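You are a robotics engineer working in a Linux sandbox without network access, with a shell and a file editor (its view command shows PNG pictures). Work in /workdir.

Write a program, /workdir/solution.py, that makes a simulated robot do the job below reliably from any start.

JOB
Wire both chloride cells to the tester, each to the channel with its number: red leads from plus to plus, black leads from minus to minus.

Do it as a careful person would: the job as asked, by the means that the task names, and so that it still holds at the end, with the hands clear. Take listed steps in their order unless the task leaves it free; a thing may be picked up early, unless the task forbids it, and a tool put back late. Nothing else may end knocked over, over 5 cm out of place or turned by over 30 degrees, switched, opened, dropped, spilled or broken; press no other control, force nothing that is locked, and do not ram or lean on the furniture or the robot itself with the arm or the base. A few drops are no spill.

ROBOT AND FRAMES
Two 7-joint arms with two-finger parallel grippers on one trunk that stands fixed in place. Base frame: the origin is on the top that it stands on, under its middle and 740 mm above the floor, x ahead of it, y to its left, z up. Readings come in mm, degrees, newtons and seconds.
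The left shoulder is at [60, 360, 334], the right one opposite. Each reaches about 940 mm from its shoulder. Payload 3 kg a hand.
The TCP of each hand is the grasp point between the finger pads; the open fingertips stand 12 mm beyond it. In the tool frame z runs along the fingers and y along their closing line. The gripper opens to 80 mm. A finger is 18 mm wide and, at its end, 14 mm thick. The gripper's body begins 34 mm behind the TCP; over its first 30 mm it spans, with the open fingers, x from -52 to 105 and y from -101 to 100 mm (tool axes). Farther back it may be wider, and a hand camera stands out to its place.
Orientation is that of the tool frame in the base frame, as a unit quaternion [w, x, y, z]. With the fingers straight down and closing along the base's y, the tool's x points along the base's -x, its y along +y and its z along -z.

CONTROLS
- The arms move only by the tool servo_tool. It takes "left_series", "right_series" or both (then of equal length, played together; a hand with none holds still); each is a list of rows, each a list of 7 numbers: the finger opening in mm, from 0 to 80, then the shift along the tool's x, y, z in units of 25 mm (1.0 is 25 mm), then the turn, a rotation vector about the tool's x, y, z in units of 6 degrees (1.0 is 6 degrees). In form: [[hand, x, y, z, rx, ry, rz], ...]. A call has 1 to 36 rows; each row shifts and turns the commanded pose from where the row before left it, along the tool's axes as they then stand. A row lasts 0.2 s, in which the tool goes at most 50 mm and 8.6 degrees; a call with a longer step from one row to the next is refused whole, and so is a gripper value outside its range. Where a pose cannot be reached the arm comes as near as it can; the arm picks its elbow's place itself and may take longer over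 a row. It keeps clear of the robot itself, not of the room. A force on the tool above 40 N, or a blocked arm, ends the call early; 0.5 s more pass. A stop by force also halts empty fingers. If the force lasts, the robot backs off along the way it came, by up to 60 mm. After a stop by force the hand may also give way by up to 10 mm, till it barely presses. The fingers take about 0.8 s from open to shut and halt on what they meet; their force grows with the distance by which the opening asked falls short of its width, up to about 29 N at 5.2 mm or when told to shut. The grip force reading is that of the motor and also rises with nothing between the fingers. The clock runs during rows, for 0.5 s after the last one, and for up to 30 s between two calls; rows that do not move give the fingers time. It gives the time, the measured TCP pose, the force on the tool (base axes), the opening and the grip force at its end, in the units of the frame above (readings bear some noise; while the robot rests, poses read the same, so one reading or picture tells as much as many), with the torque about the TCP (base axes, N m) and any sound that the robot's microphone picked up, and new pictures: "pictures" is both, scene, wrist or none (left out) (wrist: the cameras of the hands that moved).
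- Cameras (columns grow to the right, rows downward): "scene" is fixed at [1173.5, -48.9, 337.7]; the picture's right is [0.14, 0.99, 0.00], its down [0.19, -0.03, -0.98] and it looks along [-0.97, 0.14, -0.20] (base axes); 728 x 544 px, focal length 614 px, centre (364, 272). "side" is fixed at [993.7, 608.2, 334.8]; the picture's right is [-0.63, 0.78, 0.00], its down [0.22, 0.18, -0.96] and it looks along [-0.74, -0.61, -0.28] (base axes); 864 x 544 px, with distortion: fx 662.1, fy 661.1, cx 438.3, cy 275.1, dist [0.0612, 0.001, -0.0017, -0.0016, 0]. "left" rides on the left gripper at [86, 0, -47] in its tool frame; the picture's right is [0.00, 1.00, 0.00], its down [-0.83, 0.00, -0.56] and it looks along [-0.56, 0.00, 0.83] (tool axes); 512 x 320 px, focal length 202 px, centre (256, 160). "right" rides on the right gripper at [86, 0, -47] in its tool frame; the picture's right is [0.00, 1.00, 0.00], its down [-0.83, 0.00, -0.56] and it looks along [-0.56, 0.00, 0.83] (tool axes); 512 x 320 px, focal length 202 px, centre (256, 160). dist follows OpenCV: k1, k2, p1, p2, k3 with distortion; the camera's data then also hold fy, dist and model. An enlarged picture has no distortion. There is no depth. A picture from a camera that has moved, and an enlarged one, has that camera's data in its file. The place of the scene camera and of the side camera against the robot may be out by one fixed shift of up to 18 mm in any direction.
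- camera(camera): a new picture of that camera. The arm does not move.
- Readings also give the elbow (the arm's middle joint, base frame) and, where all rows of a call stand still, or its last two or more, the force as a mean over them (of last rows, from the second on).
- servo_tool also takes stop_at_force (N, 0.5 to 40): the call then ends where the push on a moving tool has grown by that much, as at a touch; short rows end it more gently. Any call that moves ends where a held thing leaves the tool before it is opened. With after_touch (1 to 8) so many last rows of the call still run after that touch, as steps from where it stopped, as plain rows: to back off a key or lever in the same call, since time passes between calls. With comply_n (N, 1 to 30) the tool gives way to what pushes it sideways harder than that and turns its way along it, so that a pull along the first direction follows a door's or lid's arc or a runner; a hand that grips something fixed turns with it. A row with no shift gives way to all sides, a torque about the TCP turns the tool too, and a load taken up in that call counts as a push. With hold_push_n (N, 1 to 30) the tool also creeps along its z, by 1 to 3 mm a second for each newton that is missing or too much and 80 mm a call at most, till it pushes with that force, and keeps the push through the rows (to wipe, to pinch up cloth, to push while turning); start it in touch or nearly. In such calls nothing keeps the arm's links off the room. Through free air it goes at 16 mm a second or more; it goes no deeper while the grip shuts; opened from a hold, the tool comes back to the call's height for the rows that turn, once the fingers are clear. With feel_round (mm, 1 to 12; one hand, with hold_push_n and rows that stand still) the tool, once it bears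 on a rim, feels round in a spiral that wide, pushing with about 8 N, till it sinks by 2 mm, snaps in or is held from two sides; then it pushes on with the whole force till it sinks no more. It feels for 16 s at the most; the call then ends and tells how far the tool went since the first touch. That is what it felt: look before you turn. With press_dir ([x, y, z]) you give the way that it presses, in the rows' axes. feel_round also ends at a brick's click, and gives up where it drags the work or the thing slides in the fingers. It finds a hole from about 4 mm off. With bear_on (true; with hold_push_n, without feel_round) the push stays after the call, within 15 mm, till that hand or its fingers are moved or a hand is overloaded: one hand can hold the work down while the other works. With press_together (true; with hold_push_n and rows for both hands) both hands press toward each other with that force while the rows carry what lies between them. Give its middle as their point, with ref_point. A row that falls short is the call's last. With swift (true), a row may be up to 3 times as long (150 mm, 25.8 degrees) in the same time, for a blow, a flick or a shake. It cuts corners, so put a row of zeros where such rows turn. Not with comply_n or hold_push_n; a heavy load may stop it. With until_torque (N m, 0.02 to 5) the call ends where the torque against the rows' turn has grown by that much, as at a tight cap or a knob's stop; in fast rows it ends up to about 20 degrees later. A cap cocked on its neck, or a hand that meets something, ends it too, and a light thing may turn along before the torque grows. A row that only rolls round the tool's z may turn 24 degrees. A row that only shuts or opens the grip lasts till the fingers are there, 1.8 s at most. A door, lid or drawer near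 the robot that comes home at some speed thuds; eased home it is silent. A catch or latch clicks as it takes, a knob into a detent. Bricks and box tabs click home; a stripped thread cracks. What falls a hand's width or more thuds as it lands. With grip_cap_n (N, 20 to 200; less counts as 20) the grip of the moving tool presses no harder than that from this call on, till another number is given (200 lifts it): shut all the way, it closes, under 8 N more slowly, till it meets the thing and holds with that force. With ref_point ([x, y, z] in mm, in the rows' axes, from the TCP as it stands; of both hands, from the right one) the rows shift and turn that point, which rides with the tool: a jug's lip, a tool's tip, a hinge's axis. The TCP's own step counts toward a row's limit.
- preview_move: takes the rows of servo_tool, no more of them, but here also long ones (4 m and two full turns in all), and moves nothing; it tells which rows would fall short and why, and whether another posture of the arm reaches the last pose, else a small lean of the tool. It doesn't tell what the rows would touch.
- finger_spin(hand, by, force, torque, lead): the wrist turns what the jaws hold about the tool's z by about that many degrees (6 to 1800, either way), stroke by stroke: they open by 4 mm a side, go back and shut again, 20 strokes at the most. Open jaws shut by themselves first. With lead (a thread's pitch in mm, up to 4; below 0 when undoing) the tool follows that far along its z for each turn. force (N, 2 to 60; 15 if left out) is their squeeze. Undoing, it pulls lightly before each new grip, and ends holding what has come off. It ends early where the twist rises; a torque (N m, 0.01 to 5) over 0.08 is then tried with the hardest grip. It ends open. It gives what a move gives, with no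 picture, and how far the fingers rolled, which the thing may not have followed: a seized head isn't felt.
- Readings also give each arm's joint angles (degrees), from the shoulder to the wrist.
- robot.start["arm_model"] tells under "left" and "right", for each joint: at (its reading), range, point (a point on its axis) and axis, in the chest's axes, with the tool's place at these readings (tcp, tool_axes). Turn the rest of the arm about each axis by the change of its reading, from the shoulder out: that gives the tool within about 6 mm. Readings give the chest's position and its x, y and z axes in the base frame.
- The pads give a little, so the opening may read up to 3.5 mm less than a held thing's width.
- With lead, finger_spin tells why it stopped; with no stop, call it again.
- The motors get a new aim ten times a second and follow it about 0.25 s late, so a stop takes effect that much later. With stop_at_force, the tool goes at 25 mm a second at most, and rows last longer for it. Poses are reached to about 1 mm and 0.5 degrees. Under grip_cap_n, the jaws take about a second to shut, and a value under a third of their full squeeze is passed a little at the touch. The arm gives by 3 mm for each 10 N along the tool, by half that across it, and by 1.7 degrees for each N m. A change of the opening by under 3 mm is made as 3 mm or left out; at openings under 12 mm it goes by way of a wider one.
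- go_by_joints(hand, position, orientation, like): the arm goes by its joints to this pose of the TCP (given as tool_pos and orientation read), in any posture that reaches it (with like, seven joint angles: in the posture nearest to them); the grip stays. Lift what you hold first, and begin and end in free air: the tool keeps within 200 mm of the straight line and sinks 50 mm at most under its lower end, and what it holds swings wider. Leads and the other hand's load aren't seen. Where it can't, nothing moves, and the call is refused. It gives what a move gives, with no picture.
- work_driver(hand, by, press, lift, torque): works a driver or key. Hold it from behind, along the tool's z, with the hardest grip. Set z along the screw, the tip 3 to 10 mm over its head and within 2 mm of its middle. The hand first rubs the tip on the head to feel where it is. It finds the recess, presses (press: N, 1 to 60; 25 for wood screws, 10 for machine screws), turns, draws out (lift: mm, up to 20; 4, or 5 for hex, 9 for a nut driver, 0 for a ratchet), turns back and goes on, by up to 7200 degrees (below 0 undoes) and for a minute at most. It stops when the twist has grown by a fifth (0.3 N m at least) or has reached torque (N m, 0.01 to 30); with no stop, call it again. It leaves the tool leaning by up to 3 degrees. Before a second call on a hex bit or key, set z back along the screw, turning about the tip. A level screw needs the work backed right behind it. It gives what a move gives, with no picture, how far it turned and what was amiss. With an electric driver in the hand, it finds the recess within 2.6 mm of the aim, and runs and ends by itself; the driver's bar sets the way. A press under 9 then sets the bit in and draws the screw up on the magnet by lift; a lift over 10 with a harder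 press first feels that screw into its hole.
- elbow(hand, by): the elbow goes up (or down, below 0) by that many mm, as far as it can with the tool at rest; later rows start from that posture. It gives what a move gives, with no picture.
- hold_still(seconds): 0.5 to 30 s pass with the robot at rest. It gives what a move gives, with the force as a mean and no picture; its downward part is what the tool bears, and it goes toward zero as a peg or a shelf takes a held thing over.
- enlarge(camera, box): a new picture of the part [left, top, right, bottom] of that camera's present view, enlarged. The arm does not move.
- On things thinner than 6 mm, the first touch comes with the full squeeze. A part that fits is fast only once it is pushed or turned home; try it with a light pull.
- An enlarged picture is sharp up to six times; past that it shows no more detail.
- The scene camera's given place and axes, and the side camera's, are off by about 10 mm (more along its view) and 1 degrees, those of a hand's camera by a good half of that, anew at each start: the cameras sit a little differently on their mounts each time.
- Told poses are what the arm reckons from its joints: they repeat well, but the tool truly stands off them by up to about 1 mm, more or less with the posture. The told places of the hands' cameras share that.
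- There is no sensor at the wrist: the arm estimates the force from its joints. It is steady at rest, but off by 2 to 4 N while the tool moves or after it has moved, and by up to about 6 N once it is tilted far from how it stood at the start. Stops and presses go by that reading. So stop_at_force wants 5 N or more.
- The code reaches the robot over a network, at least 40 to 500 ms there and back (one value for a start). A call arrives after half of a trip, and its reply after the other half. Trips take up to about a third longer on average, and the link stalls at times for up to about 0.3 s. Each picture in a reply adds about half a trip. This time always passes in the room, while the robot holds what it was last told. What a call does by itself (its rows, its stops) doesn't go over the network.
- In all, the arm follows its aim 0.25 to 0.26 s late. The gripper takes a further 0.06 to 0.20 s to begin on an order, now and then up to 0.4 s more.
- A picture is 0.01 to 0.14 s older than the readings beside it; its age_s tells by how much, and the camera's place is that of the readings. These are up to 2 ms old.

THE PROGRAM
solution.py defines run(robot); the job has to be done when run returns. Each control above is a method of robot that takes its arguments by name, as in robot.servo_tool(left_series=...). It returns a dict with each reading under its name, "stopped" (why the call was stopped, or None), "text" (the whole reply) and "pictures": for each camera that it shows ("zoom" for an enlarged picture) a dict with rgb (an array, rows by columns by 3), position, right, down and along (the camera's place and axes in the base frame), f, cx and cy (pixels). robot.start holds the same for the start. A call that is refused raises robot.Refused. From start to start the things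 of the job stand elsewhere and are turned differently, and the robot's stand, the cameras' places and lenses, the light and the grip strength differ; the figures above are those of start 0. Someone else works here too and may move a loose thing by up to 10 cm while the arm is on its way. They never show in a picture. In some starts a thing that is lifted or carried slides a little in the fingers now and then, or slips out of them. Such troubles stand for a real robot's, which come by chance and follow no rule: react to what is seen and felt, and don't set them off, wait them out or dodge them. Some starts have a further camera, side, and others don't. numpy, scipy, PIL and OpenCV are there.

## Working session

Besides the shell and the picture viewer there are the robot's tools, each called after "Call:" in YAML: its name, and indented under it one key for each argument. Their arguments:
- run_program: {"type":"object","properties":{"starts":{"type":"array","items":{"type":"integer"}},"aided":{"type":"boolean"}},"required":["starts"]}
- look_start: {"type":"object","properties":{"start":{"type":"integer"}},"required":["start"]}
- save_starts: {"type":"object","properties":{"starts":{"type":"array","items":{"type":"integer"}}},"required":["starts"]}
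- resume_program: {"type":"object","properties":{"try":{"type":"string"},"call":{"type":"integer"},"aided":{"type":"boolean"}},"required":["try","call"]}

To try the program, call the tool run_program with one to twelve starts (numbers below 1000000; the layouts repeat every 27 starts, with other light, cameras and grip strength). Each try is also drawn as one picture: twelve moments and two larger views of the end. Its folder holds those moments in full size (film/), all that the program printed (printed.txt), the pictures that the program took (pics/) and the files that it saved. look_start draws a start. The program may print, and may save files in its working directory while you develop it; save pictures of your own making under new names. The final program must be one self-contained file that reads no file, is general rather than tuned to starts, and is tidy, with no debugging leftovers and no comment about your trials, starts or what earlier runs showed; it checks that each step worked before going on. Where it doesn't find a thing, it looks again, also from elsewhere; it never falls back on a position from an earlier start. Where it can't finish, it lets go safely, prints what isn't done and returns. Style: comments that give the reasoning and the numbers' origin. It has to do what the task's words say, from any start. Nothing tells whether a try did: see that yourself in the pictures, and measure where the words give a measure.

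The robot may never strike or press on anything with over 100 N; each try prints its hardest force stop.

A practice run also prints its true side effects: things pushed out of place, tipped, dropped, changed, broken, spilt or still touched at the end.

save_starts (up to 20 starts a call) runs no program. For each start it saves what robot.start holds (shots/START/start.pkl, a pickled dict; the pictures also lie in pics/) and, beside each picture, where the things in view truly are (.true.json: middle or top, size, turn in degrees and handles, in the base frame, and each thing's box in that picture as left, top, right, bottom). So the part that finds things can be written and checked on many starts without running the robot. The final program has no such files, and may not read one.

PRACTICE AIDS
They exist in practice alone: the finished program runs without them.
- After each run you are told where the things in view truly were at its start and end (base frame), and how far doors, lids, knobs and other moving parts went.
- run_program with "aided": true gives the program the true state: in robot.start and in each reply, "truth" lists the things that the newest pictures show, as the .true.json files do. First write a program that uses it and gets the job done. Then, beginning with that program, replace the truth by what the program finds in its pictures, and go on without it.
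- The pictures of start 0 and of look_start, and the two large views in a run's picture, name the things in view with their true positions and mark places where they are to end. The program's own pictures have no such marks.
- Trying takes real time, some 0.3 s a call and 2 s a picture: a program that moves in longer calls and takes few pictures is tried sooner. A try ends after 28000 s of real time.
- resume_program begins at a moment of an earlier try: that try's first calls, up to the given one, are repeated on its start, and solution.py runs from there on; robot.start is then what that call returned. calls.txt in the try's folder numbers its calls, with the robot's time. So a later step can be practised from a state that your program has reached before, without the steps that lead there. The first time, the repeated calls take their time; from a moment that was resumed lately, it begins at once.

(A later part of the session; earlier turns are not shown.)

View /workdir/tmp/m1.png

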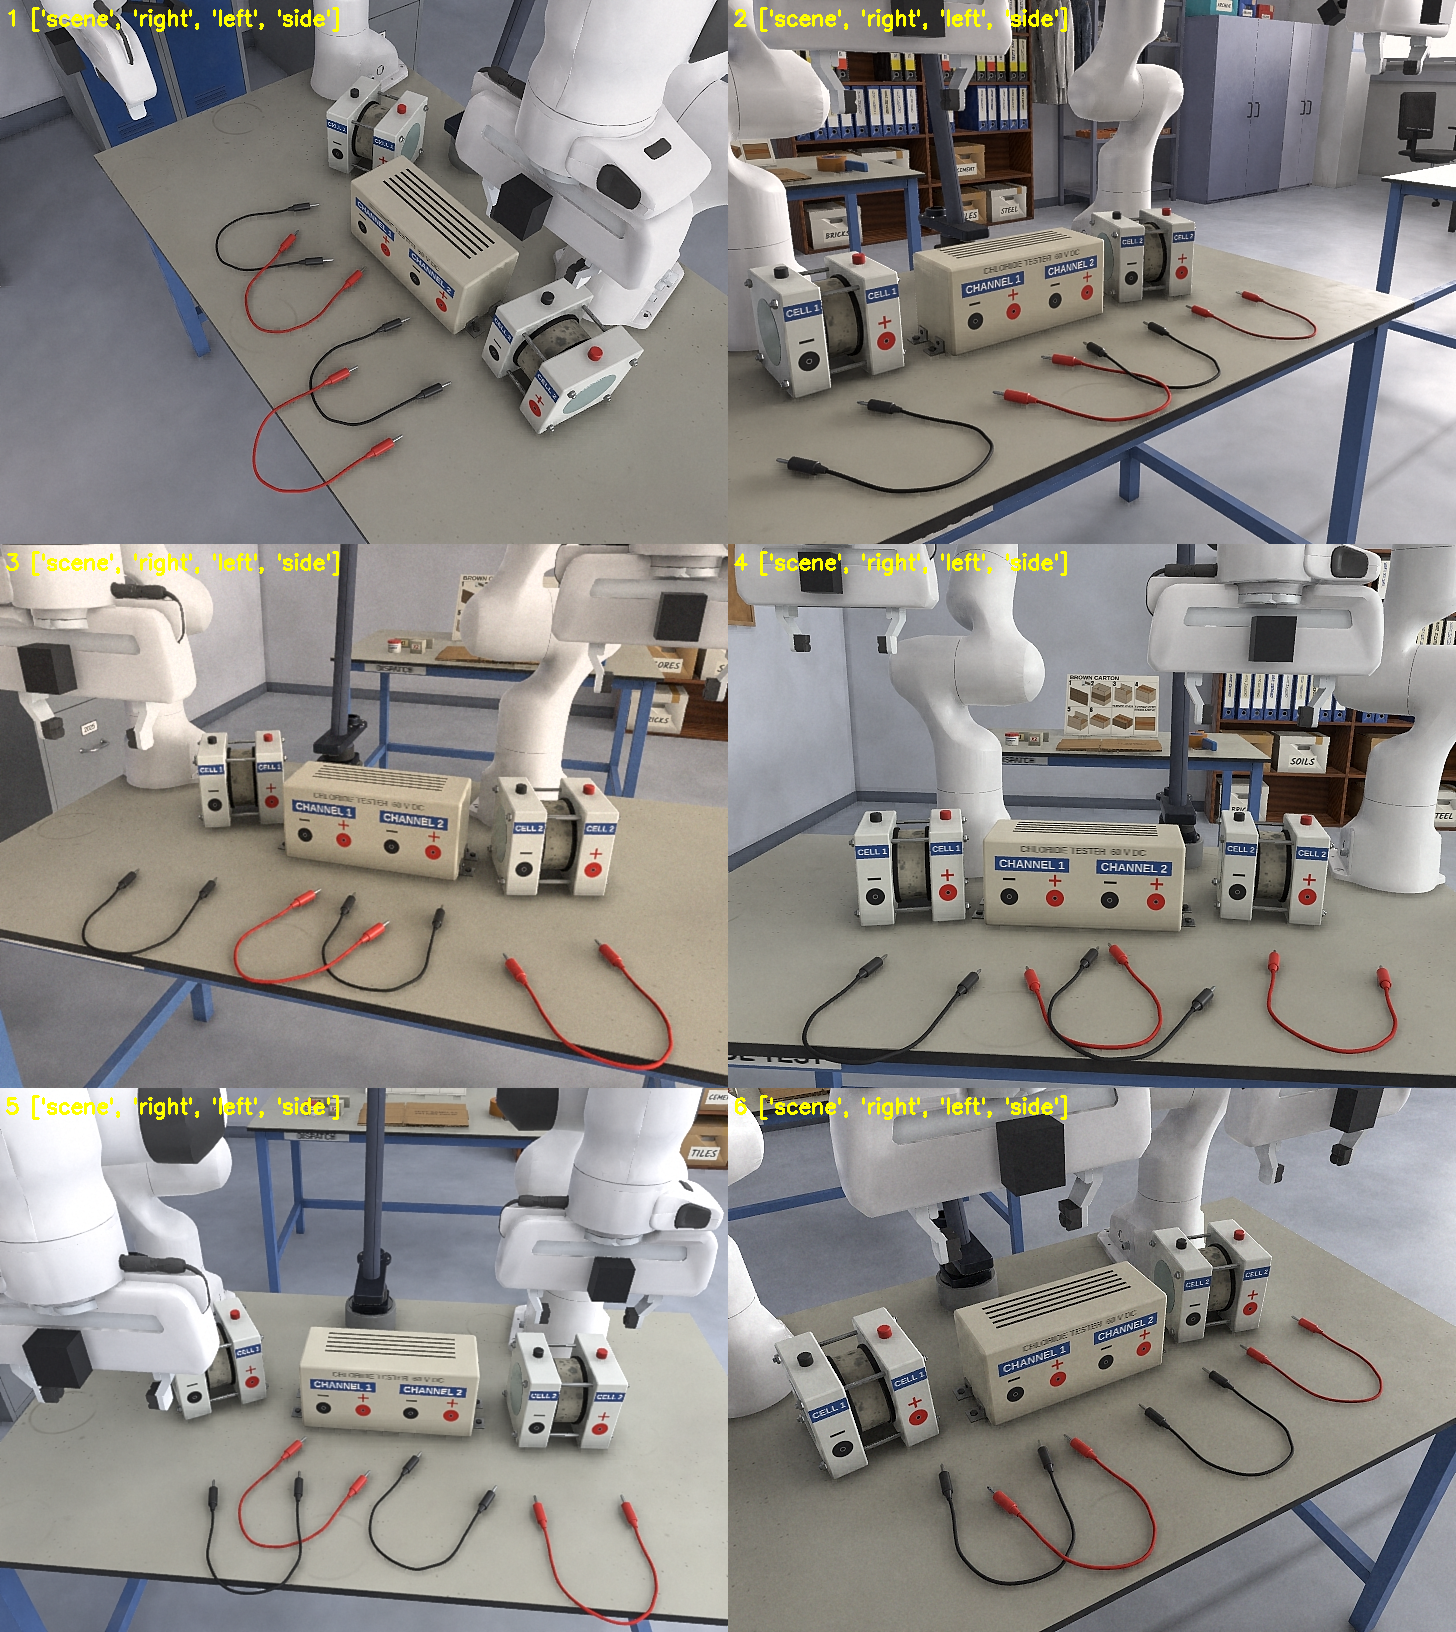

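View /workdir/tmp/m2.png

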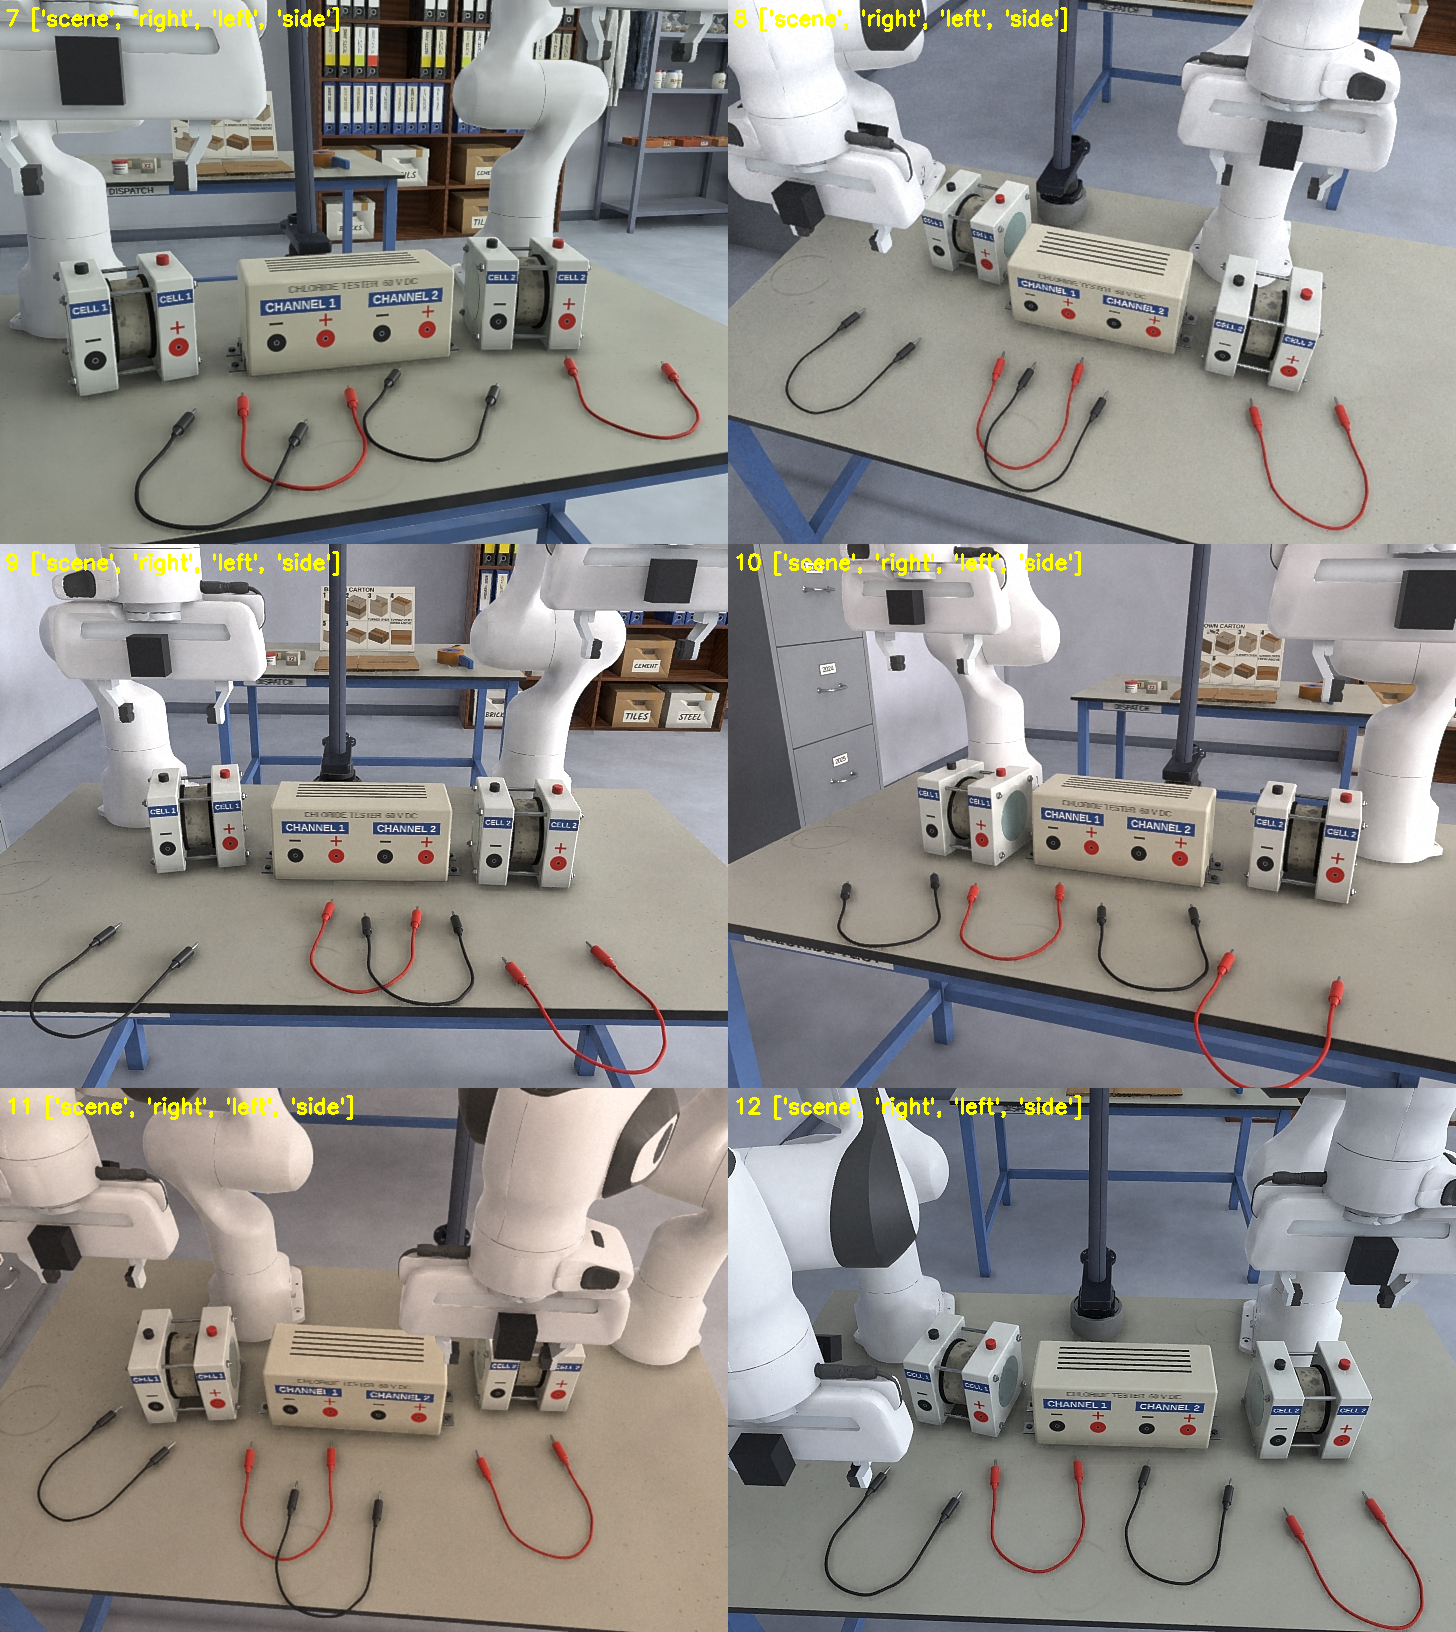

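View /workdir/tmp/m3.png

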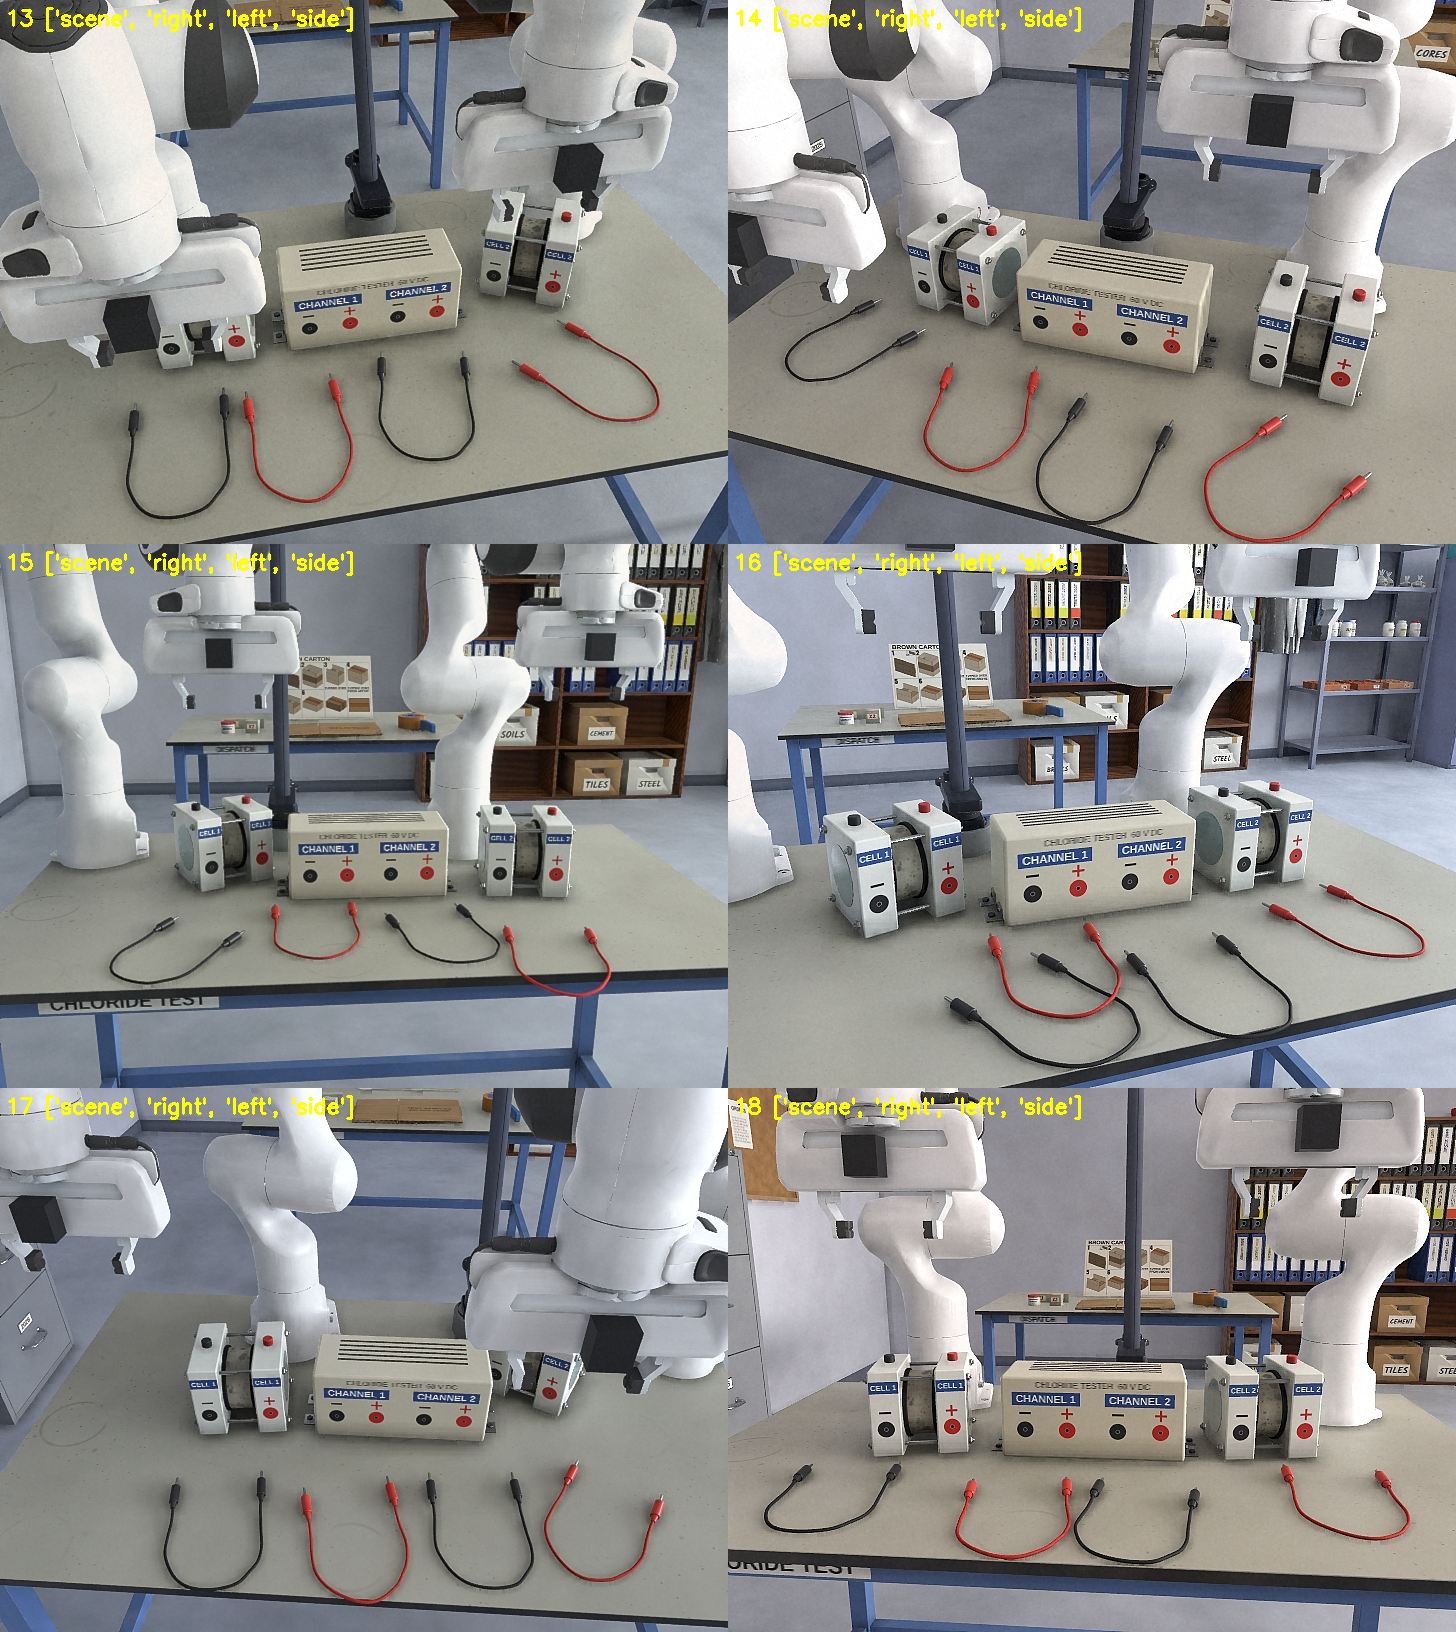

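```bash
cd /workdir; cat > tmp/stats.py <<'E'
import json,glob,pickle
for i in range(20):
    T={}
    for f in glob.glob(f'shots/{i}/pics/*.true.json'):
        for t in json.load(open(f))['things']:
            T[(t['name'],tuple(t['centre']))]=t
    s=pickle.load(open(f'shots/{i}/start.pkl','rb'))
    print(i,'L',s['left_tool_pos'],'R',s['right_tool_pos'],s['chest position'],s['pictures']['scene']['position'],s['pictures']['scene']['f'],s['pictures']['left']['f'],s['pictures']['right']['f'], s['arm_model']['left']['point'][0])
    print('   cells',[(t['centre'][:2],t['yaw']) for (n,c),t in T.items() if 'cell' in n], set(n for n,c in T)-{'chloride cell','red plug','black plug','red lead','black lead'})
    print('   plugs',' '.join('%s(%d,%d,%d|%d)'%(n[0],*t['centre'],t['yaw']) for (n,c),t in sorted(T.items(),key=lambda k:k[0][1][1]) if 'plug' in n))
E
python3 tmp/stats.py
```

```text
0 L [551.6, 287.9, 355.1] R [565.2, -112.1, 326.0] [0.0, 0.1, 333.8] [1173.5  -48.9  337.7] 613.5 201.6 201.6 [60.0, 360.0, 0.0]
   cells [([242.0, 318.0], 88.0), ([235.0, -205.0], 92.0)] set()
   plugs b(408,-304,7|94) b(399,-181,7|94) b(447,-40,7|92) r(425,19,7|116) b(443,84,7|92) r(369,129,7|117) r(477,310,7|122) r(411,415,7|122)
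1 L [390.4, 401.3, 385.3] R [584.8, -90.9, 345.9] [0.1, 0.1, 334.0] [703.9 557.3 779.6] 587.8 201.6 201.6 [60.0, 360.0, 0.0]
   cells [([255.0, 415.0], 80.0)] set()
   plugs b(349,-80,7|66) r(414,-27,7|113) b(402,39,7|60) r(370,105,7|104) b(377,215,7|78) r(494,237,7|84) b(401,336,7|78) r(510,359,6|84)
2 L [648.0, 261.8, 385.4] R [529.3, -330.2, 351.3] [-0.1, -0.1, 334.0] [1054.6 -561.6  373.4] 656.0 201.6 201.6 [60.0, 360.0, 0.0]
   cells [([241.0, -321.0], 91.0)] set()
   plugs b(457,-426,7|122) b(391,-321,7|122) r(468,-188,7|118) r(421,-83,7|121) b(421,-25,7|82) b(419,96,7|84) r(410,205,7|88) r(415,328,7|88)
3 L [500.3, 478.6, 349.1] R [669.6, -6.3, 309.8] [-0.2, -0.0, 334.0] [1142.   396.1  488.2] 647.9 201.6 201.6 [60.0, 360.0, 0.0]
   cells [([253.0, 407.0], 106.0)] set()
   plugs b(451,-172,7|95) b(441,-48,7|95) r(425,94,7|66) b(422,155,7|90) r(475,207,6|67) b(419,279,7|91) r(502,383,7|120) r(440,490,7|120)
4 L [528.7, 17.5, 318.8] R [433.4, -402.2, 375.3] [0.0, -0.2, 334.0] [1121.1  -94.   366.6] 645.9 201.6 201.6 [60.0, 360.0, 0.0]
   cells [([258.0, -397.0], 105.0), ([207.0, 120.0], 84.0)] set()
   plugs b(451,-387,7|77) b(478,-266,7|77) r(466,-198,7|109) b(406,-133,7|72) r(394,-101,7|113) b(493,-5,7|60) r(397,91,7|75) r(428,211,7|75)
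5 L [483.2, 261.3, 343.9] R [674.4, -172.3, 363.1] [-0.0, -0.2, 334.0] [1042.5   79.6  699.3] 638.1 201.6 201.6 [60.0, 360.0, 0.0]
   cells [([263.0, 320.0], 94.0)] set()
   plugs b(472,-186,7|104) r(367,-88,7|60) b(444,-69,6|97) r(431,18,7|63) b(383,93,7|61) b(443,202,7|61) r(460,270,7|96) r(448,394,7|96)
6 L [474.1, 222.0, 359.1] R [533.9, -117.5, 400.0] [-0.1, -0.3, 334.0] [ 910.6 -277.1  617.8] 641.7 201.6 201.6 [60.0, 360.0, 0.0]
   cells [([237.0, 314.0], 78.0)] set()
   plugs b(377,-171,7|80) r(438,-122,6|106) b(398,-49,7|80) r(405,-3,7|105) b(403,110,7|99) b(383,232,7|99) r(367,315,7|99) r(347,438,7|99)
7 L [507.1, 231.3, 395.4] R [636.2, -248.6, 306.4] [0.1, -0.1, 334.0] [1126.6 -188.7  392.7] 685.0 201.6 201.6 [60.0, 360.0, 0.0]
   cells [([256.0, 264.0], 78.0)] set()
   plugs b(418,-213,7|65) r(393,-150,7|85) b(469,-98,7|64) r(403,-26,7|82) b(364,38,7|55) b(435,140,7|55) r(385,272,7|69) r(430,388,7|69)
8 L [386.8, 363.3, 384.9] R [536.1, -67.0, 332.6] [-0.0, -0.1, 334.1] [957.4 326.  761.5] 624.2 201.6 201.6 [60.0, 360.0, 0.0]
   cells [([270.0, 406.0], 89.0)] set()
   plugs b(389,-234,7|74) b(423,-116,7|74) r(414,34,7|97) b(421,81,7|83) r(391,152,7|93) b(442,199,7|80) r(397,415,7|108) r(359,534,7|108)
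9 L [540.2, 325.3, 397.0] R [540.6, -145.0, 326.7] [-0.1, 0.0, 334.3] [1165.2   56.9  493.4] 651.3 201.6 201.6 [60.0, 360.0, 0.0]
   cells [([223.0, -216.0], 103.0), ([263.0, 302.0], 87.0)] set()
   plugs b(474,-283,7|69) b(518,-168,7|69) r(406,6,7|82) b(442,60,7|95) r(423,129,7|82) b(436,183,7|93) r(541,241,7|108) r(504,358,6|108)
10 L [636.2, 248.9, 350.2] R [479.0, -240.3, 333.4] [0.2, 0.1, 334.0] [1149.9  172.9  429.3] 620.4 201.6 201.6 [60.0, 360.0, 0.0]
   cells [([268.0, -300.0], 84.0)] set()
   plugs b(485,-404,7|123) b(419,-300,7|123) r(437,-227,7|109) r(396,-110,7|109) b(440,-35,7|106) b(406,85,7|106) r(506,137,6|80) r(527,258,7|80)
11 L [485.3, 11.8, 362.4] R [419.6, -418.3, 383.1] [-0.1, -0.2, 334.1] [928.7 -92.3 818.9] 642.1 201.6 201.6 [60.0, 360.0, 0.0]
   cells [([254.0, -420.0], 98.0), ([189.0, 116.0], 93.0)] set()
   plugs b(323,-545,7|59) b(386,-439,7|59) r(381,-304,7|96) b(446,-227,6|88) r(369,-181,7|96) b(454,-104,7|87) r(369,49,7|108) r(330,166,7|108)
12 L [456.6, 256.5, 393.9] R [635.1, -237.2, 312.3] [0.0, 0.0, 334.0] [986.7  42.3 764.3] 646.9 201.6 201.6 [60.0, 360.0, 0.0]
   cells [([264.0, 326.0], 92.0)] set()
   plugs b(399,-307,7|71) b(440,-190,7|71) r(380,-138,7|97) r(365,-15,7|97) b(371,85,7|75) b(403,205,7|75) r(452,288,7|106) r(418,408,7|106)
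13 L [504.8, 99.0, 353.7] R [589.5, -290.4, 311.9] [0.2, -0.0, 334.1] [ 985.6 -167.9  712. ] 623.2 201.6 201.6 [60.0, 360.0, 0.0]
   cells [([254.0, -305.0], 89.0), ([215.0, 236.0], 61.0)] set()
   plugs b(407,-407,7|92) b(402,-283,7|92) r(416,-249,7|95) r(404,-126,7|95) b(374,-50,7|79) b(397,71,7|79) r(426,159,7|125) r(356,261,7|125)
14 L [470.3, 248.1, 385.4] R [652.8, -150.8, 306.6] [0.0, -0.0, 334.0] [1059.1  261.8  638.7] 668.9 201.6 201.6 [60.0, 360.0, 0.0]
   cells [([249.0, 335.0], 84.0)] set()
   plugs b(308,-359,7|64) b(362,-248,7|64) r(425,-150,7|103) r(398,-30,7|103) b(430,47,7|82) b(447,170,7|82) r(388,299,7|55) r(459,401,7|55)
15 L [472.9, 437.0, 368.1] R [481.1, -60.9, 360.4] [-0.0, -0.0, 333.9] [1486.    44.2  488.7] 747.3 201.6 201.6 [60.0, 360.0, 0.0]
   cells [([267.0, 427.0], 83.0), ([180.0, -105.0], 117.0)] set()
   plugs b(406,-173,7|60) b(467,-65,7|60) r(371,-7,7|92) r(366,117,7|92) b(419,176,7|104) b(388,296,7|104) r(482,345,6|83) r(497,467,7|83)
16 L [417.2, 326.5, 378.6] R [527.9, -74.8, 388.4] [-0.1, -0.0, 333.9] [1072.3 -120.1  407.5] 630.9 201.6 201.6 [60.0, 360.0, 0.0]
   cells [([236.0, 414.0], 94.0)] set()
   plugs b(483,-64,7|120) r(364,-9,7|90) b(421,43,7|120) r(364,114,7|90) b(453,140,7|94) b(444,264,7|94) r(386,380,7|105) r(355,499,7|105)
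17 L [615.5, -6.2, 381.8] R [489.2, -488.2, 405.6] [-0.0, -0.1, 334.0] [1014.9 -156.4  721.6] 626.2 201.6 201.6 [60.0, 360.0, 0.0]
   cells [([257.0, -409.0], 97.0)] set()
   plugs b(452,-472,7|100) b(430,-350,7|100) r(458,-280,7|104) r(428,-160,7|104) b(419,-102,7|94) b(410,22,7|94) r(375,111,7|61) r(435,219,7|61)
18 L [544.5, 169.7, 359.2] R [550.0, -239.1, 337.7] [0.1, 0.0, 333.8] [1160.6   29.3  345.3] 617.6 201.6 201.6 [60.0, 360.0, 0.0]
   cells [([259.0, -321.0], 103.0), ([232.0, 202.0], 99.0)] set()
   plugs b(408,-441,7|97) b(394,-318,7|97) r(441,-197,7|98) r(424,-75,7|98) b(424,-34,7|80) b(445,88,7|80) r(356,221,7|86) r(364,345,7|86)
19 L [555.6, 69.6, 354.9] R [442.0, -343.6, 318.3] [0.0, 0.0, 333.9] [ 904.6 -443.8  751.4] 606.6 201.6 201.6 [60.0, 360.0, 0.0]
   cells [([254.0, -403.0], 93.0)] set()
   plugs b(417,-492,7|91) b(414,-368,7|91) r(437,-179,7|61) b(409,-89,7|114) r(497,-71,7|61) b(358,24,7|114) r(316,143,7|82) r(333,266,7|82)
```

```bash
cd /workdir; mkdir -p dev; cat > dev/base.py <<'E'
import numpy as np, cv2, pickle, time
from scipy.spatial.transform import Rotation as Rot

def rot(axis, deg):
    return Rot.from_euler(axis, deg, degrees=True).as_matrix()
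DOWN = np.diag([-1.0, 1.0, -1.0])
def ori(yaw=0, lean=0, roll=0):
    # lean>0: fingers point back toward -x (before yaw)
    return rot('z', yaw) @ rot('x', roll) @ rot('y', lean) @ DOWN
def q2R(q): return Rot.from_quat([q[1], q[2], q[3], q[0]]).as_matrix()
def R2q(R):
    q = Rot.from_matrix(R).as_quat(); return [float(q[3]), float(q[0]), float(q[1]), float(q[2])]

class Rig:
    def __init__(s, robot):
        s.r = robot; s.last = robot.start; s.grip = {h: float(np.clip(robot.start[h+'_gripper_width'],0,80)) for h in ('left','right')}
        s.n = 0
    def pose(s, h):
        return np.array(s.last[h+'_tool_pos'], float), q2R(s.last[h+'_orientation'])
    def rows(s, h, way, step=45., turn=8., grip=None, start=None):
        p, R = start or s.pose(h); out = []
        g = s.grip[h] if grip is None else grip
        for p1, R1 in way:
            p1 = np.array(p1, float)
            rv = Rot.from_matrix(R.T @ R1).as_rotvec()
            n = max(1, int(np.ceil(max(np.linalg.norm(p1-p)/step, np.degrees(np.linalg.norm(rv))/turn))))
            d = (p1-p)/n; dR = Rot.from_rotvec(rv/n).as_matrix()
            for i in range(n):
                out.append([g, *(R.T@d/25).tolist(), *(np.degrees(rv/n)/6).tolist()]); R = R@dR
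            p = p1
        return out
    def move(s, h, way, step=45., turn=8., grip=None, still=0, **kw):
        if grip is not None: s.grip[h] = grip
        rows = s.rows(h, way, step, turn) + [[s.grip[h],0,0,0,0,0,0]]*still
        for i in range(0, len(rows), 36):
            s.last = s.r.servo_tool(**{h+'_series': rows[i:i+36]}, **kw)
            if s.last['stopped']: print('STOP', s.last['stopped']); break
        return s.last
    def show(s, h, tag=''):
        l = s.last
        print(tag, 't', l['time_s'], l[h+'_tool_pos'], l[h+'_orientation'], 'F', l[h+'_contact_force'], 'T', l[h+'_ft_torque'], 'w', l[h+'_gripper_width'], l[h+'_grip_force'], 'q', l[h+'_joint angles'])
    def snap(s, cam, name, box=None):
        r = s.r.camera(camera=cam) if box is None else s.r.enlarge(camera=cam, box=[int(b) for b in box])
        p = r['pictures'][cam if box is None else 'zoom']
        p = dict(p); p['read'] = {k: v for k, v in s.last.items() if k not in ('pictures','arm_model')}
        pickle.dump(p, open(name+'.pkl', 'wb'))
        return p
E
cat > dev/e1.py <<'E'
def run(robot):
    g = Rig(robot)
    r = robot.enlarge(camera='scene', box=[260,260,460,380]); print({k:(v if k!='pictures' else {c:{a:(b if a!='rgb' else b.shape) for a,b in p.items()} for c,p in v.items()}) for k,v in r.items() if k!='truth'})
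    r = robot.camera(camera='left'); print({k:(v if k!='pictures' else list(v)) for k,v in r.items() if k!='truth'})
    g.snap('scene','cell1',[115,260,255,385])
    g.move('right', [([650,-100,200], ori(90,0))], grip=30); g.show('right')
    g.snap('scene','hand_side',[150,100,450,400])
    g.move('right', [([650,-100,200], ori(0,0)), ([650,-100,200], ori(0,60))]); g.show('right')
    print(g.last['text'])
    g.snap('right','r60')
    g.snap('side','side60')
    g.move('right', [([480,-30,150], ori(0,60))]); g.show('right')
    g.snap('right','r60b')
    p=g.snap('right','r60bz',[176,0,336,100]); print({a:(b if a!='rgb' else b.shape) for a,b in p.items() if a!='read'})
    p=g.snap('right','r60bfull',[0,0,512,320]); print({a:(b if a!='rgb' else b.shape) for a,b in p.items() if a!='read'})
    p=g.snap('right','r60bsq',[200,0,300,100]); print({a:(b if a!='rgb' else b.shape) for a,b in p.items() if a!='read'})
    p=g.snap('right','r60btall',[200,0,300,200]); print({a:(b if a!='rgb' else b.shape) for a,b in p.items() if a!='read'})
    p=g.snap('right','r60bwide',[0,0,512,100]); print({a:(b if a!='rgb' else b.shape) for a,b in p.items() if a!='read'})
E
cat dev/base.py dev/e1.py > solution.py
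```

```text
(no output)
```

Call:
run_program:
  starts: [0]
  aided: true

```text
start 0: the program ran to its end; ended at 11 s after 15 calls; force stops 0; side effects: none; picture: runs/002_start0/film.png
truly, at the start (base frame, mm): black lead middle [509.0, -234.0, 3.0]; black plug middle [408.0, -304.0, 7.0], turned 94.0 degrees; black plug middle [399.0, -181.0, 7.0], turned 94.0 degrees; red lead middle [492.0, 121.0, 4.0]; red plug middle [425.0, 19.0, 7.0], turned 116.0 degrees; red plug middle [369.0, 129.0, 7.0], turned 117.0 degrees; black lead middle [551.0, 26.0, 3.0]; black plug middle [447.0, -40.0, 7.0], turned 92.0 degrees; black plug middle [443.0, 84.0, 7.0], turned 92.0 degrees; red lead middle [534.0, 419.0, 3.0]; red plug middle [477.0, 310.0, 7.0], turned 122.0 degrees; red plug middle [411.0, 415.0, 7.0], turned 122.0 degrees; chloride cell middle [242.0, 318.0, 72.0], turned 88.0 degrees; chloride cell middle [235.0, -205.0, 72.0], turned 92.0 degrees
truly, at the end (base frame, mm): black lead middle [509.0, -234.0, 3.0]; black plug middle [408.0, -304.0, 7.0], turned 94.0 degrees; black plug middle [399.0, -181.0, 7.0], turned 94.0 degrees; red lead middle [492.0, 121.0, 4.0]; red plug middle [425.0, 19.0, 7.0], turned 116.0 degrees; red plug middle [369.0, 129.0, 7.0], turned 117.0 degrees; black lead middle [551.0, 26.0, 3.0]; black plug middle [447.0, -40.0, 7.0], turned 92.0 degrees; black plug middle [443.0, 84.0, 7.0], turned 92.0 degrees; red lead middle [534.0, 419.0, 3.0]; red plug middle [477.0, 310.0, 7.0], turned 122.0 degrees; red plug middle [411.0, 415.0, 7.0], turned 122.0 degrees; chloride cell middle [235.0, -205.0, 72.0], turned 92.0 degrees; chloride cell middle [242.0, 318.0, 72.0], turned 88.0 degrees
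5, 50.8, -62.3]
 t 8.1 [649.9, -99.6, 199.9] [-0.381, 0.002, 0.925, 0.0] F [0.1, 2.1, 0.4] T [0.06, 0.22, 0.04] w 30.0 0.1 q [17.1, 66.5, 4.2, 32.9, 12.4, 122.7, 23.2]
time_s: 8.1
left_tool_pos: [551.6, 287.8, 355.1]
left_orientation: [0.0, 0.0, 1.0, 0.0]
left_contact_force: [-0.4, 0.3, 0.0]
left_ft_torque: [-0.06, -0.03, 0.03]
left_gripper_width: 79.9
left_grip_force: 0.1
left_joint angles: [5.4, -9.7, 2.8, 126.1, 0.5, 63.5, 7.9]
left_elbow: [88.1, 353.1, 659.0]
right_tool_pos: [649.9, -99.6, 199.9]
right_orientation: [-0.381, 0.002, 0.925, 0.0]
right_contact_force: [0.1, 2.1, 0.4]
right_ft_torque: [0.06, 0.22, 0.04]
right_gripper_width: 30.0
right_grip_force: 0.1
right_joint angles: [17.1, 66.5, 4.2, 32.9, 12.4, 122.7, 23.2]
right_elbow: [366.9, -259.1, 384.9]
right hand out of reach, approached as far as the arm can: row 19 (row 19: the arm is stretched; short by 0.0 mm and 8.0 degrees)
right joints allow a turn about the tool's z of: [100.0, -240.0]
chest position: [0.0, 0.1, 333.8]
chest axes: [[1.0, 0.0, 0.0], [0.0, 1.0, 0.0], [0.0, 0.0, 1.0]]
 t 10.4 [479.2, -30.1, 151.3] [-0.502, -0.001, 0.865, 0.0] F [-2.1, 1.7, -1.2] T [0.09, 0.12, 0.17] w 30.0 0.2 q [23.1, 44.9, 6.3, 84.2, 22.1, 105.6, 24.7]
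{'position': array([479. , -30.1, 250. ]), 'right': array([-4.0e-04,  1.0e+00,  1.5e-03]), 'down': array([ 0.8988,  0.001 , -0.4384]), 'along': array([-0.4384,  0.0011, -0.8988]), 'f': 645.1, 'cx': 256.0, 'cy': 512.0, 'age_s': 0.027, 'rgb': (320, 512, 3)}
{'position': array([479.1, -30.2, 250. ]), 'right': array([-4.0e-04,  1.0e+00,  1.5e-03]), 'down': array([ 0.8989,  0.001 , -0.4383]), 'along': array([-0.4383,  0.0011, -0.8989]), 'f': 201.6, 'cx': 256.0, 'cy': 160.0, 'age_s': 0.044, 'rgb': (320, 512, 3)}
{'position': array([479.1, -30.2, 250. ]), 'right': array([-4.0e-04,  1.0e+00,  1.5e-03]), 'down': array([ 0.8989,  0.001 , -0.4382]), 'along': array([-0.4382,  0.0011, -0.8989]), 'f': 645.1, 'cx': 275.2, 'cy': 512.0, 'age_s': 0.04, 'rgb': (320, 512, 3)}
{'position': array([479.1, -30.2, 250. ]), 'right': array([-4.0e-04,  1.0e+00,  1.4e-03]), 'down': array([ 0.8989,  0.001 , -0.4382]), 'along': array([-0.4382,  0.001 , -0.8989]), 'f': 322.6, 'cx': 265.6, 'cy': 256.0, 'age_s': 0.023, 'rgb': (320, 512, 3)}
{'position': array([479.1, -30.2, 250. ]), 'right': array([-4.0e-04,  1.0e+00,  1.4e-03]), 'down': array([ 0.8989,  0.001 , -0.4382]), 'along': array([-0.4382,  0.001 , -0.8989]), 'f': 201.6, 'cx': 256.0, 'cy': 160.0, 'age_s': 0.04, 'rgb': (320, 512, 3)}
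```

```bash
cd /workdir; ls runs/002_start0 runs/002_start0/pics; head -c 2500 runs/002_start0/printed.txt; cat > tmp/view.py <<'E'
import pickle,cv2,numpy as np,sys
out=sys.argv[1]; cols=int(sys.argv[2]); ims=[]
for f in sys.argv[3:]:
    if f.endswith('.pkl'): im=pickle.load(open(f,'rb'))['rgb'][:,:,::-1].copy()
    else: im=cv2.imread(f)
    cv2.putText(im,f.split('/')[-1],(5,15),0,0.5,(0,255,255),1)
    ims.append(im)
H=max(i.shape[0] for i in ims); W=max(i.shape[1] for i in ims)
ims=[cv2.copyMakeBorder(i,0,H-i.shape[0],0,W-i.shape[1],0) for i in ims]
while len(ims)%cols: ims.append(ims[0]*0)
cv2.imwrite(out,np.vstack([np.hstack(ims[i:i+cols]) for i in range(0,len(ims),cols)]))
E
cd runs/002_start0; python3 ../../tmp/view.py ../../tmp/v.png 2 pics/001* cell1.pkl hand_side.pkl side60.pkl 2>&1 | tail -1;  python3 ../../tmp/view.py ../../tmp/v2.png 2 r60.pkl r60b.pkl r60bz.pkl r60btall.pkl
```

```text
runs/002_start0:
calls.txt
cell1.pkl
film
film.png
hand_side.pkl
pics
printed.txt
r60.pkl
r60b.pkl
r60bfull.pkl
r60bsq.pkl
r60btall.pkl
r60bwide.pkl
r60bz.pkl
side60.pkl
solution.py

runs/002_start0/pics:
000_left.json
000_left.png
000_right.json
000_right.png
000_scene.json
000_scene.png
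000_side.json
000_side.png
001_zoom.json
001_zoom.png
002_left.json
002_left.png
003_zoom.json
003_zoom.png
005_zoom.json
005_zoom.png
008_right.json
008_right.png
009_side.json
009_side.png
011_right.json
011_right.png
012_zoom.json
012_zoom.png
013_zoom.json
013_zoom.png
014_zoom.json
014_zoom.png
015_zoom.json
015_zoom.png
016_zoom.json
016_zoom.png
{'stopped': None, 'text': '3.64 times; it has an f, cx and cy of its own', '3.64 times; it has an f, cx and cy of its own': '', 'pictures': {'zoom': {'position': array([1173.5,  -48.9,  337.7]), 'right': array([0.1436, 0.9896, 0.    ]), 'down': array([ 0.1937, -0.0281, -0.9807]), 'along': array([-0.9705,  0.1409, -0.1957]), 'f': 2233.1, 'cx': 378.6, 'cy': 97.3, 'age_s': 0.046, 'rgb': (544, 728, 3)}}}
{'stopped': None, 'text': 'taken', 'taken': '', 'pictures': ['left']}
 t 3.4 [650.0, -100.8, 199.9] [0.0, 0.708, -0.706, 0.001] F [0.2, -0.5, 0.8] T [-0.01, -0.02, 0.2] w 30.0 0.0 q [13.2, 25.2, 11.7, 104.6, -6.5, 50.8, -62.3]
 t 8.1 [649.9, -99.6, 199.9] [-0.381, 0.002, 0.925, 0.0] F [0.1, 2.1, 0.4] T [0.06, 0.22, 0.04] w 30.0 0.1 q [17.1, 66.5, 4.2, 32.9, 12.4, 122.7, 23.2]
time_s: 8.1
left_tool_pos: [551.6, 287.8, 355.1]
left_orientation: [0.0, 0.0, 1.0, 0.0]
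left_contact_force: [-0.4, 0.3, 0.0]
left_ft_torque: [-0.06, -0.03, 0.03]
left_gripper_width: 79.9
left_grip_force: 0.1
left_joint angles: [5.4, -9.7, 2.8, 126.1, 0.5, 63.5, 7.9]
left_elbow: [88.1, 353.1, 659.0]
right_tool_pos: [649.9, -99.6, 199.9]
right_orientation: [-0.381, 0.002, 0.925, 0.0]
right_contact_force: [0.1, 2.1, 0.4]
right_ft_torque: [0.06, 0.22, 0.04]
right_gripper_width: 30.0
right_grip_force: 0.1
right_joint angles: [17.1, 66.5, 4.2, 32.9, 12.4, 122.7, 23.2]
right_elbow: [366.9, -259.1, 384.9]
right hand out of reach, approached as far as the arm can: row 19 (row 19: the arm is stretched; short by 0.0 mm and 8.0 degrees)
right joints allow a turn about the tool's z of: [100.0, -240.0]
chest position: [0.0, 0.1, 333.8]
chest axes: [[1.0, 0.0, 0.0], [0.0, 1.0, 0.0], [0.0, 0.0, 1.0]]
 t 10.4 [479.2, -30.1, 151.3] [-0.502, -0.001, 0.865, 0.0] F [-2.1, 1.7, -1.2] T [0.09, 0.12, 0.17] w 30.0 0.2 q [23.1, 44.9, 6.3, 84.2, 22.1, 105.6, 24.7]
{'position': array([479. , -30.1, 250. ]), 'right': array([-4.0e-04,  1.0e+00,  1.5e-03]), 'down': array([ 0.8988,  0.001 , -0.4384]), 'along': array([-0.4384,  0.0011, -0.8988]), 'f': 645.1, 'cx': 256.0, 'cy': 512.0, 'age_s': 0.027, 'rgb': (320, 512, 3)}
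{'position': array([479.1, -30.2, 250. ]), 'right': array([-4.0e-04,  1.0e+00,  1.5e-03]), 'down': array([ 0.8989,  0.001 , -0.4383]), 'along': array([-0.4383,  0.0011, -0.8989]), 'f': 201.6, 'cx': 256.0, 'cy': 160.0, 'age_s': 0.044, 'rgb': (320, 512, 3)}
{'position': array([479.1, -30.2, 250. ]), 'right': array([-4.0e-04,  1.0e+00,  1.5e-03]), 'down': array([ 0.8989,  0.001 , -0.4382]), 'along': array([AttributeError: 'NoneType' object has no attribute 'shape'
```

```bash
cd /workdir/runs/002_start0; python3 ../../tmp/view.py ../../tmp/v.png 2 pics/001_zoom.png cell1.pkl hand_side.pkl side60.pkl
```

```text
(no output)
```

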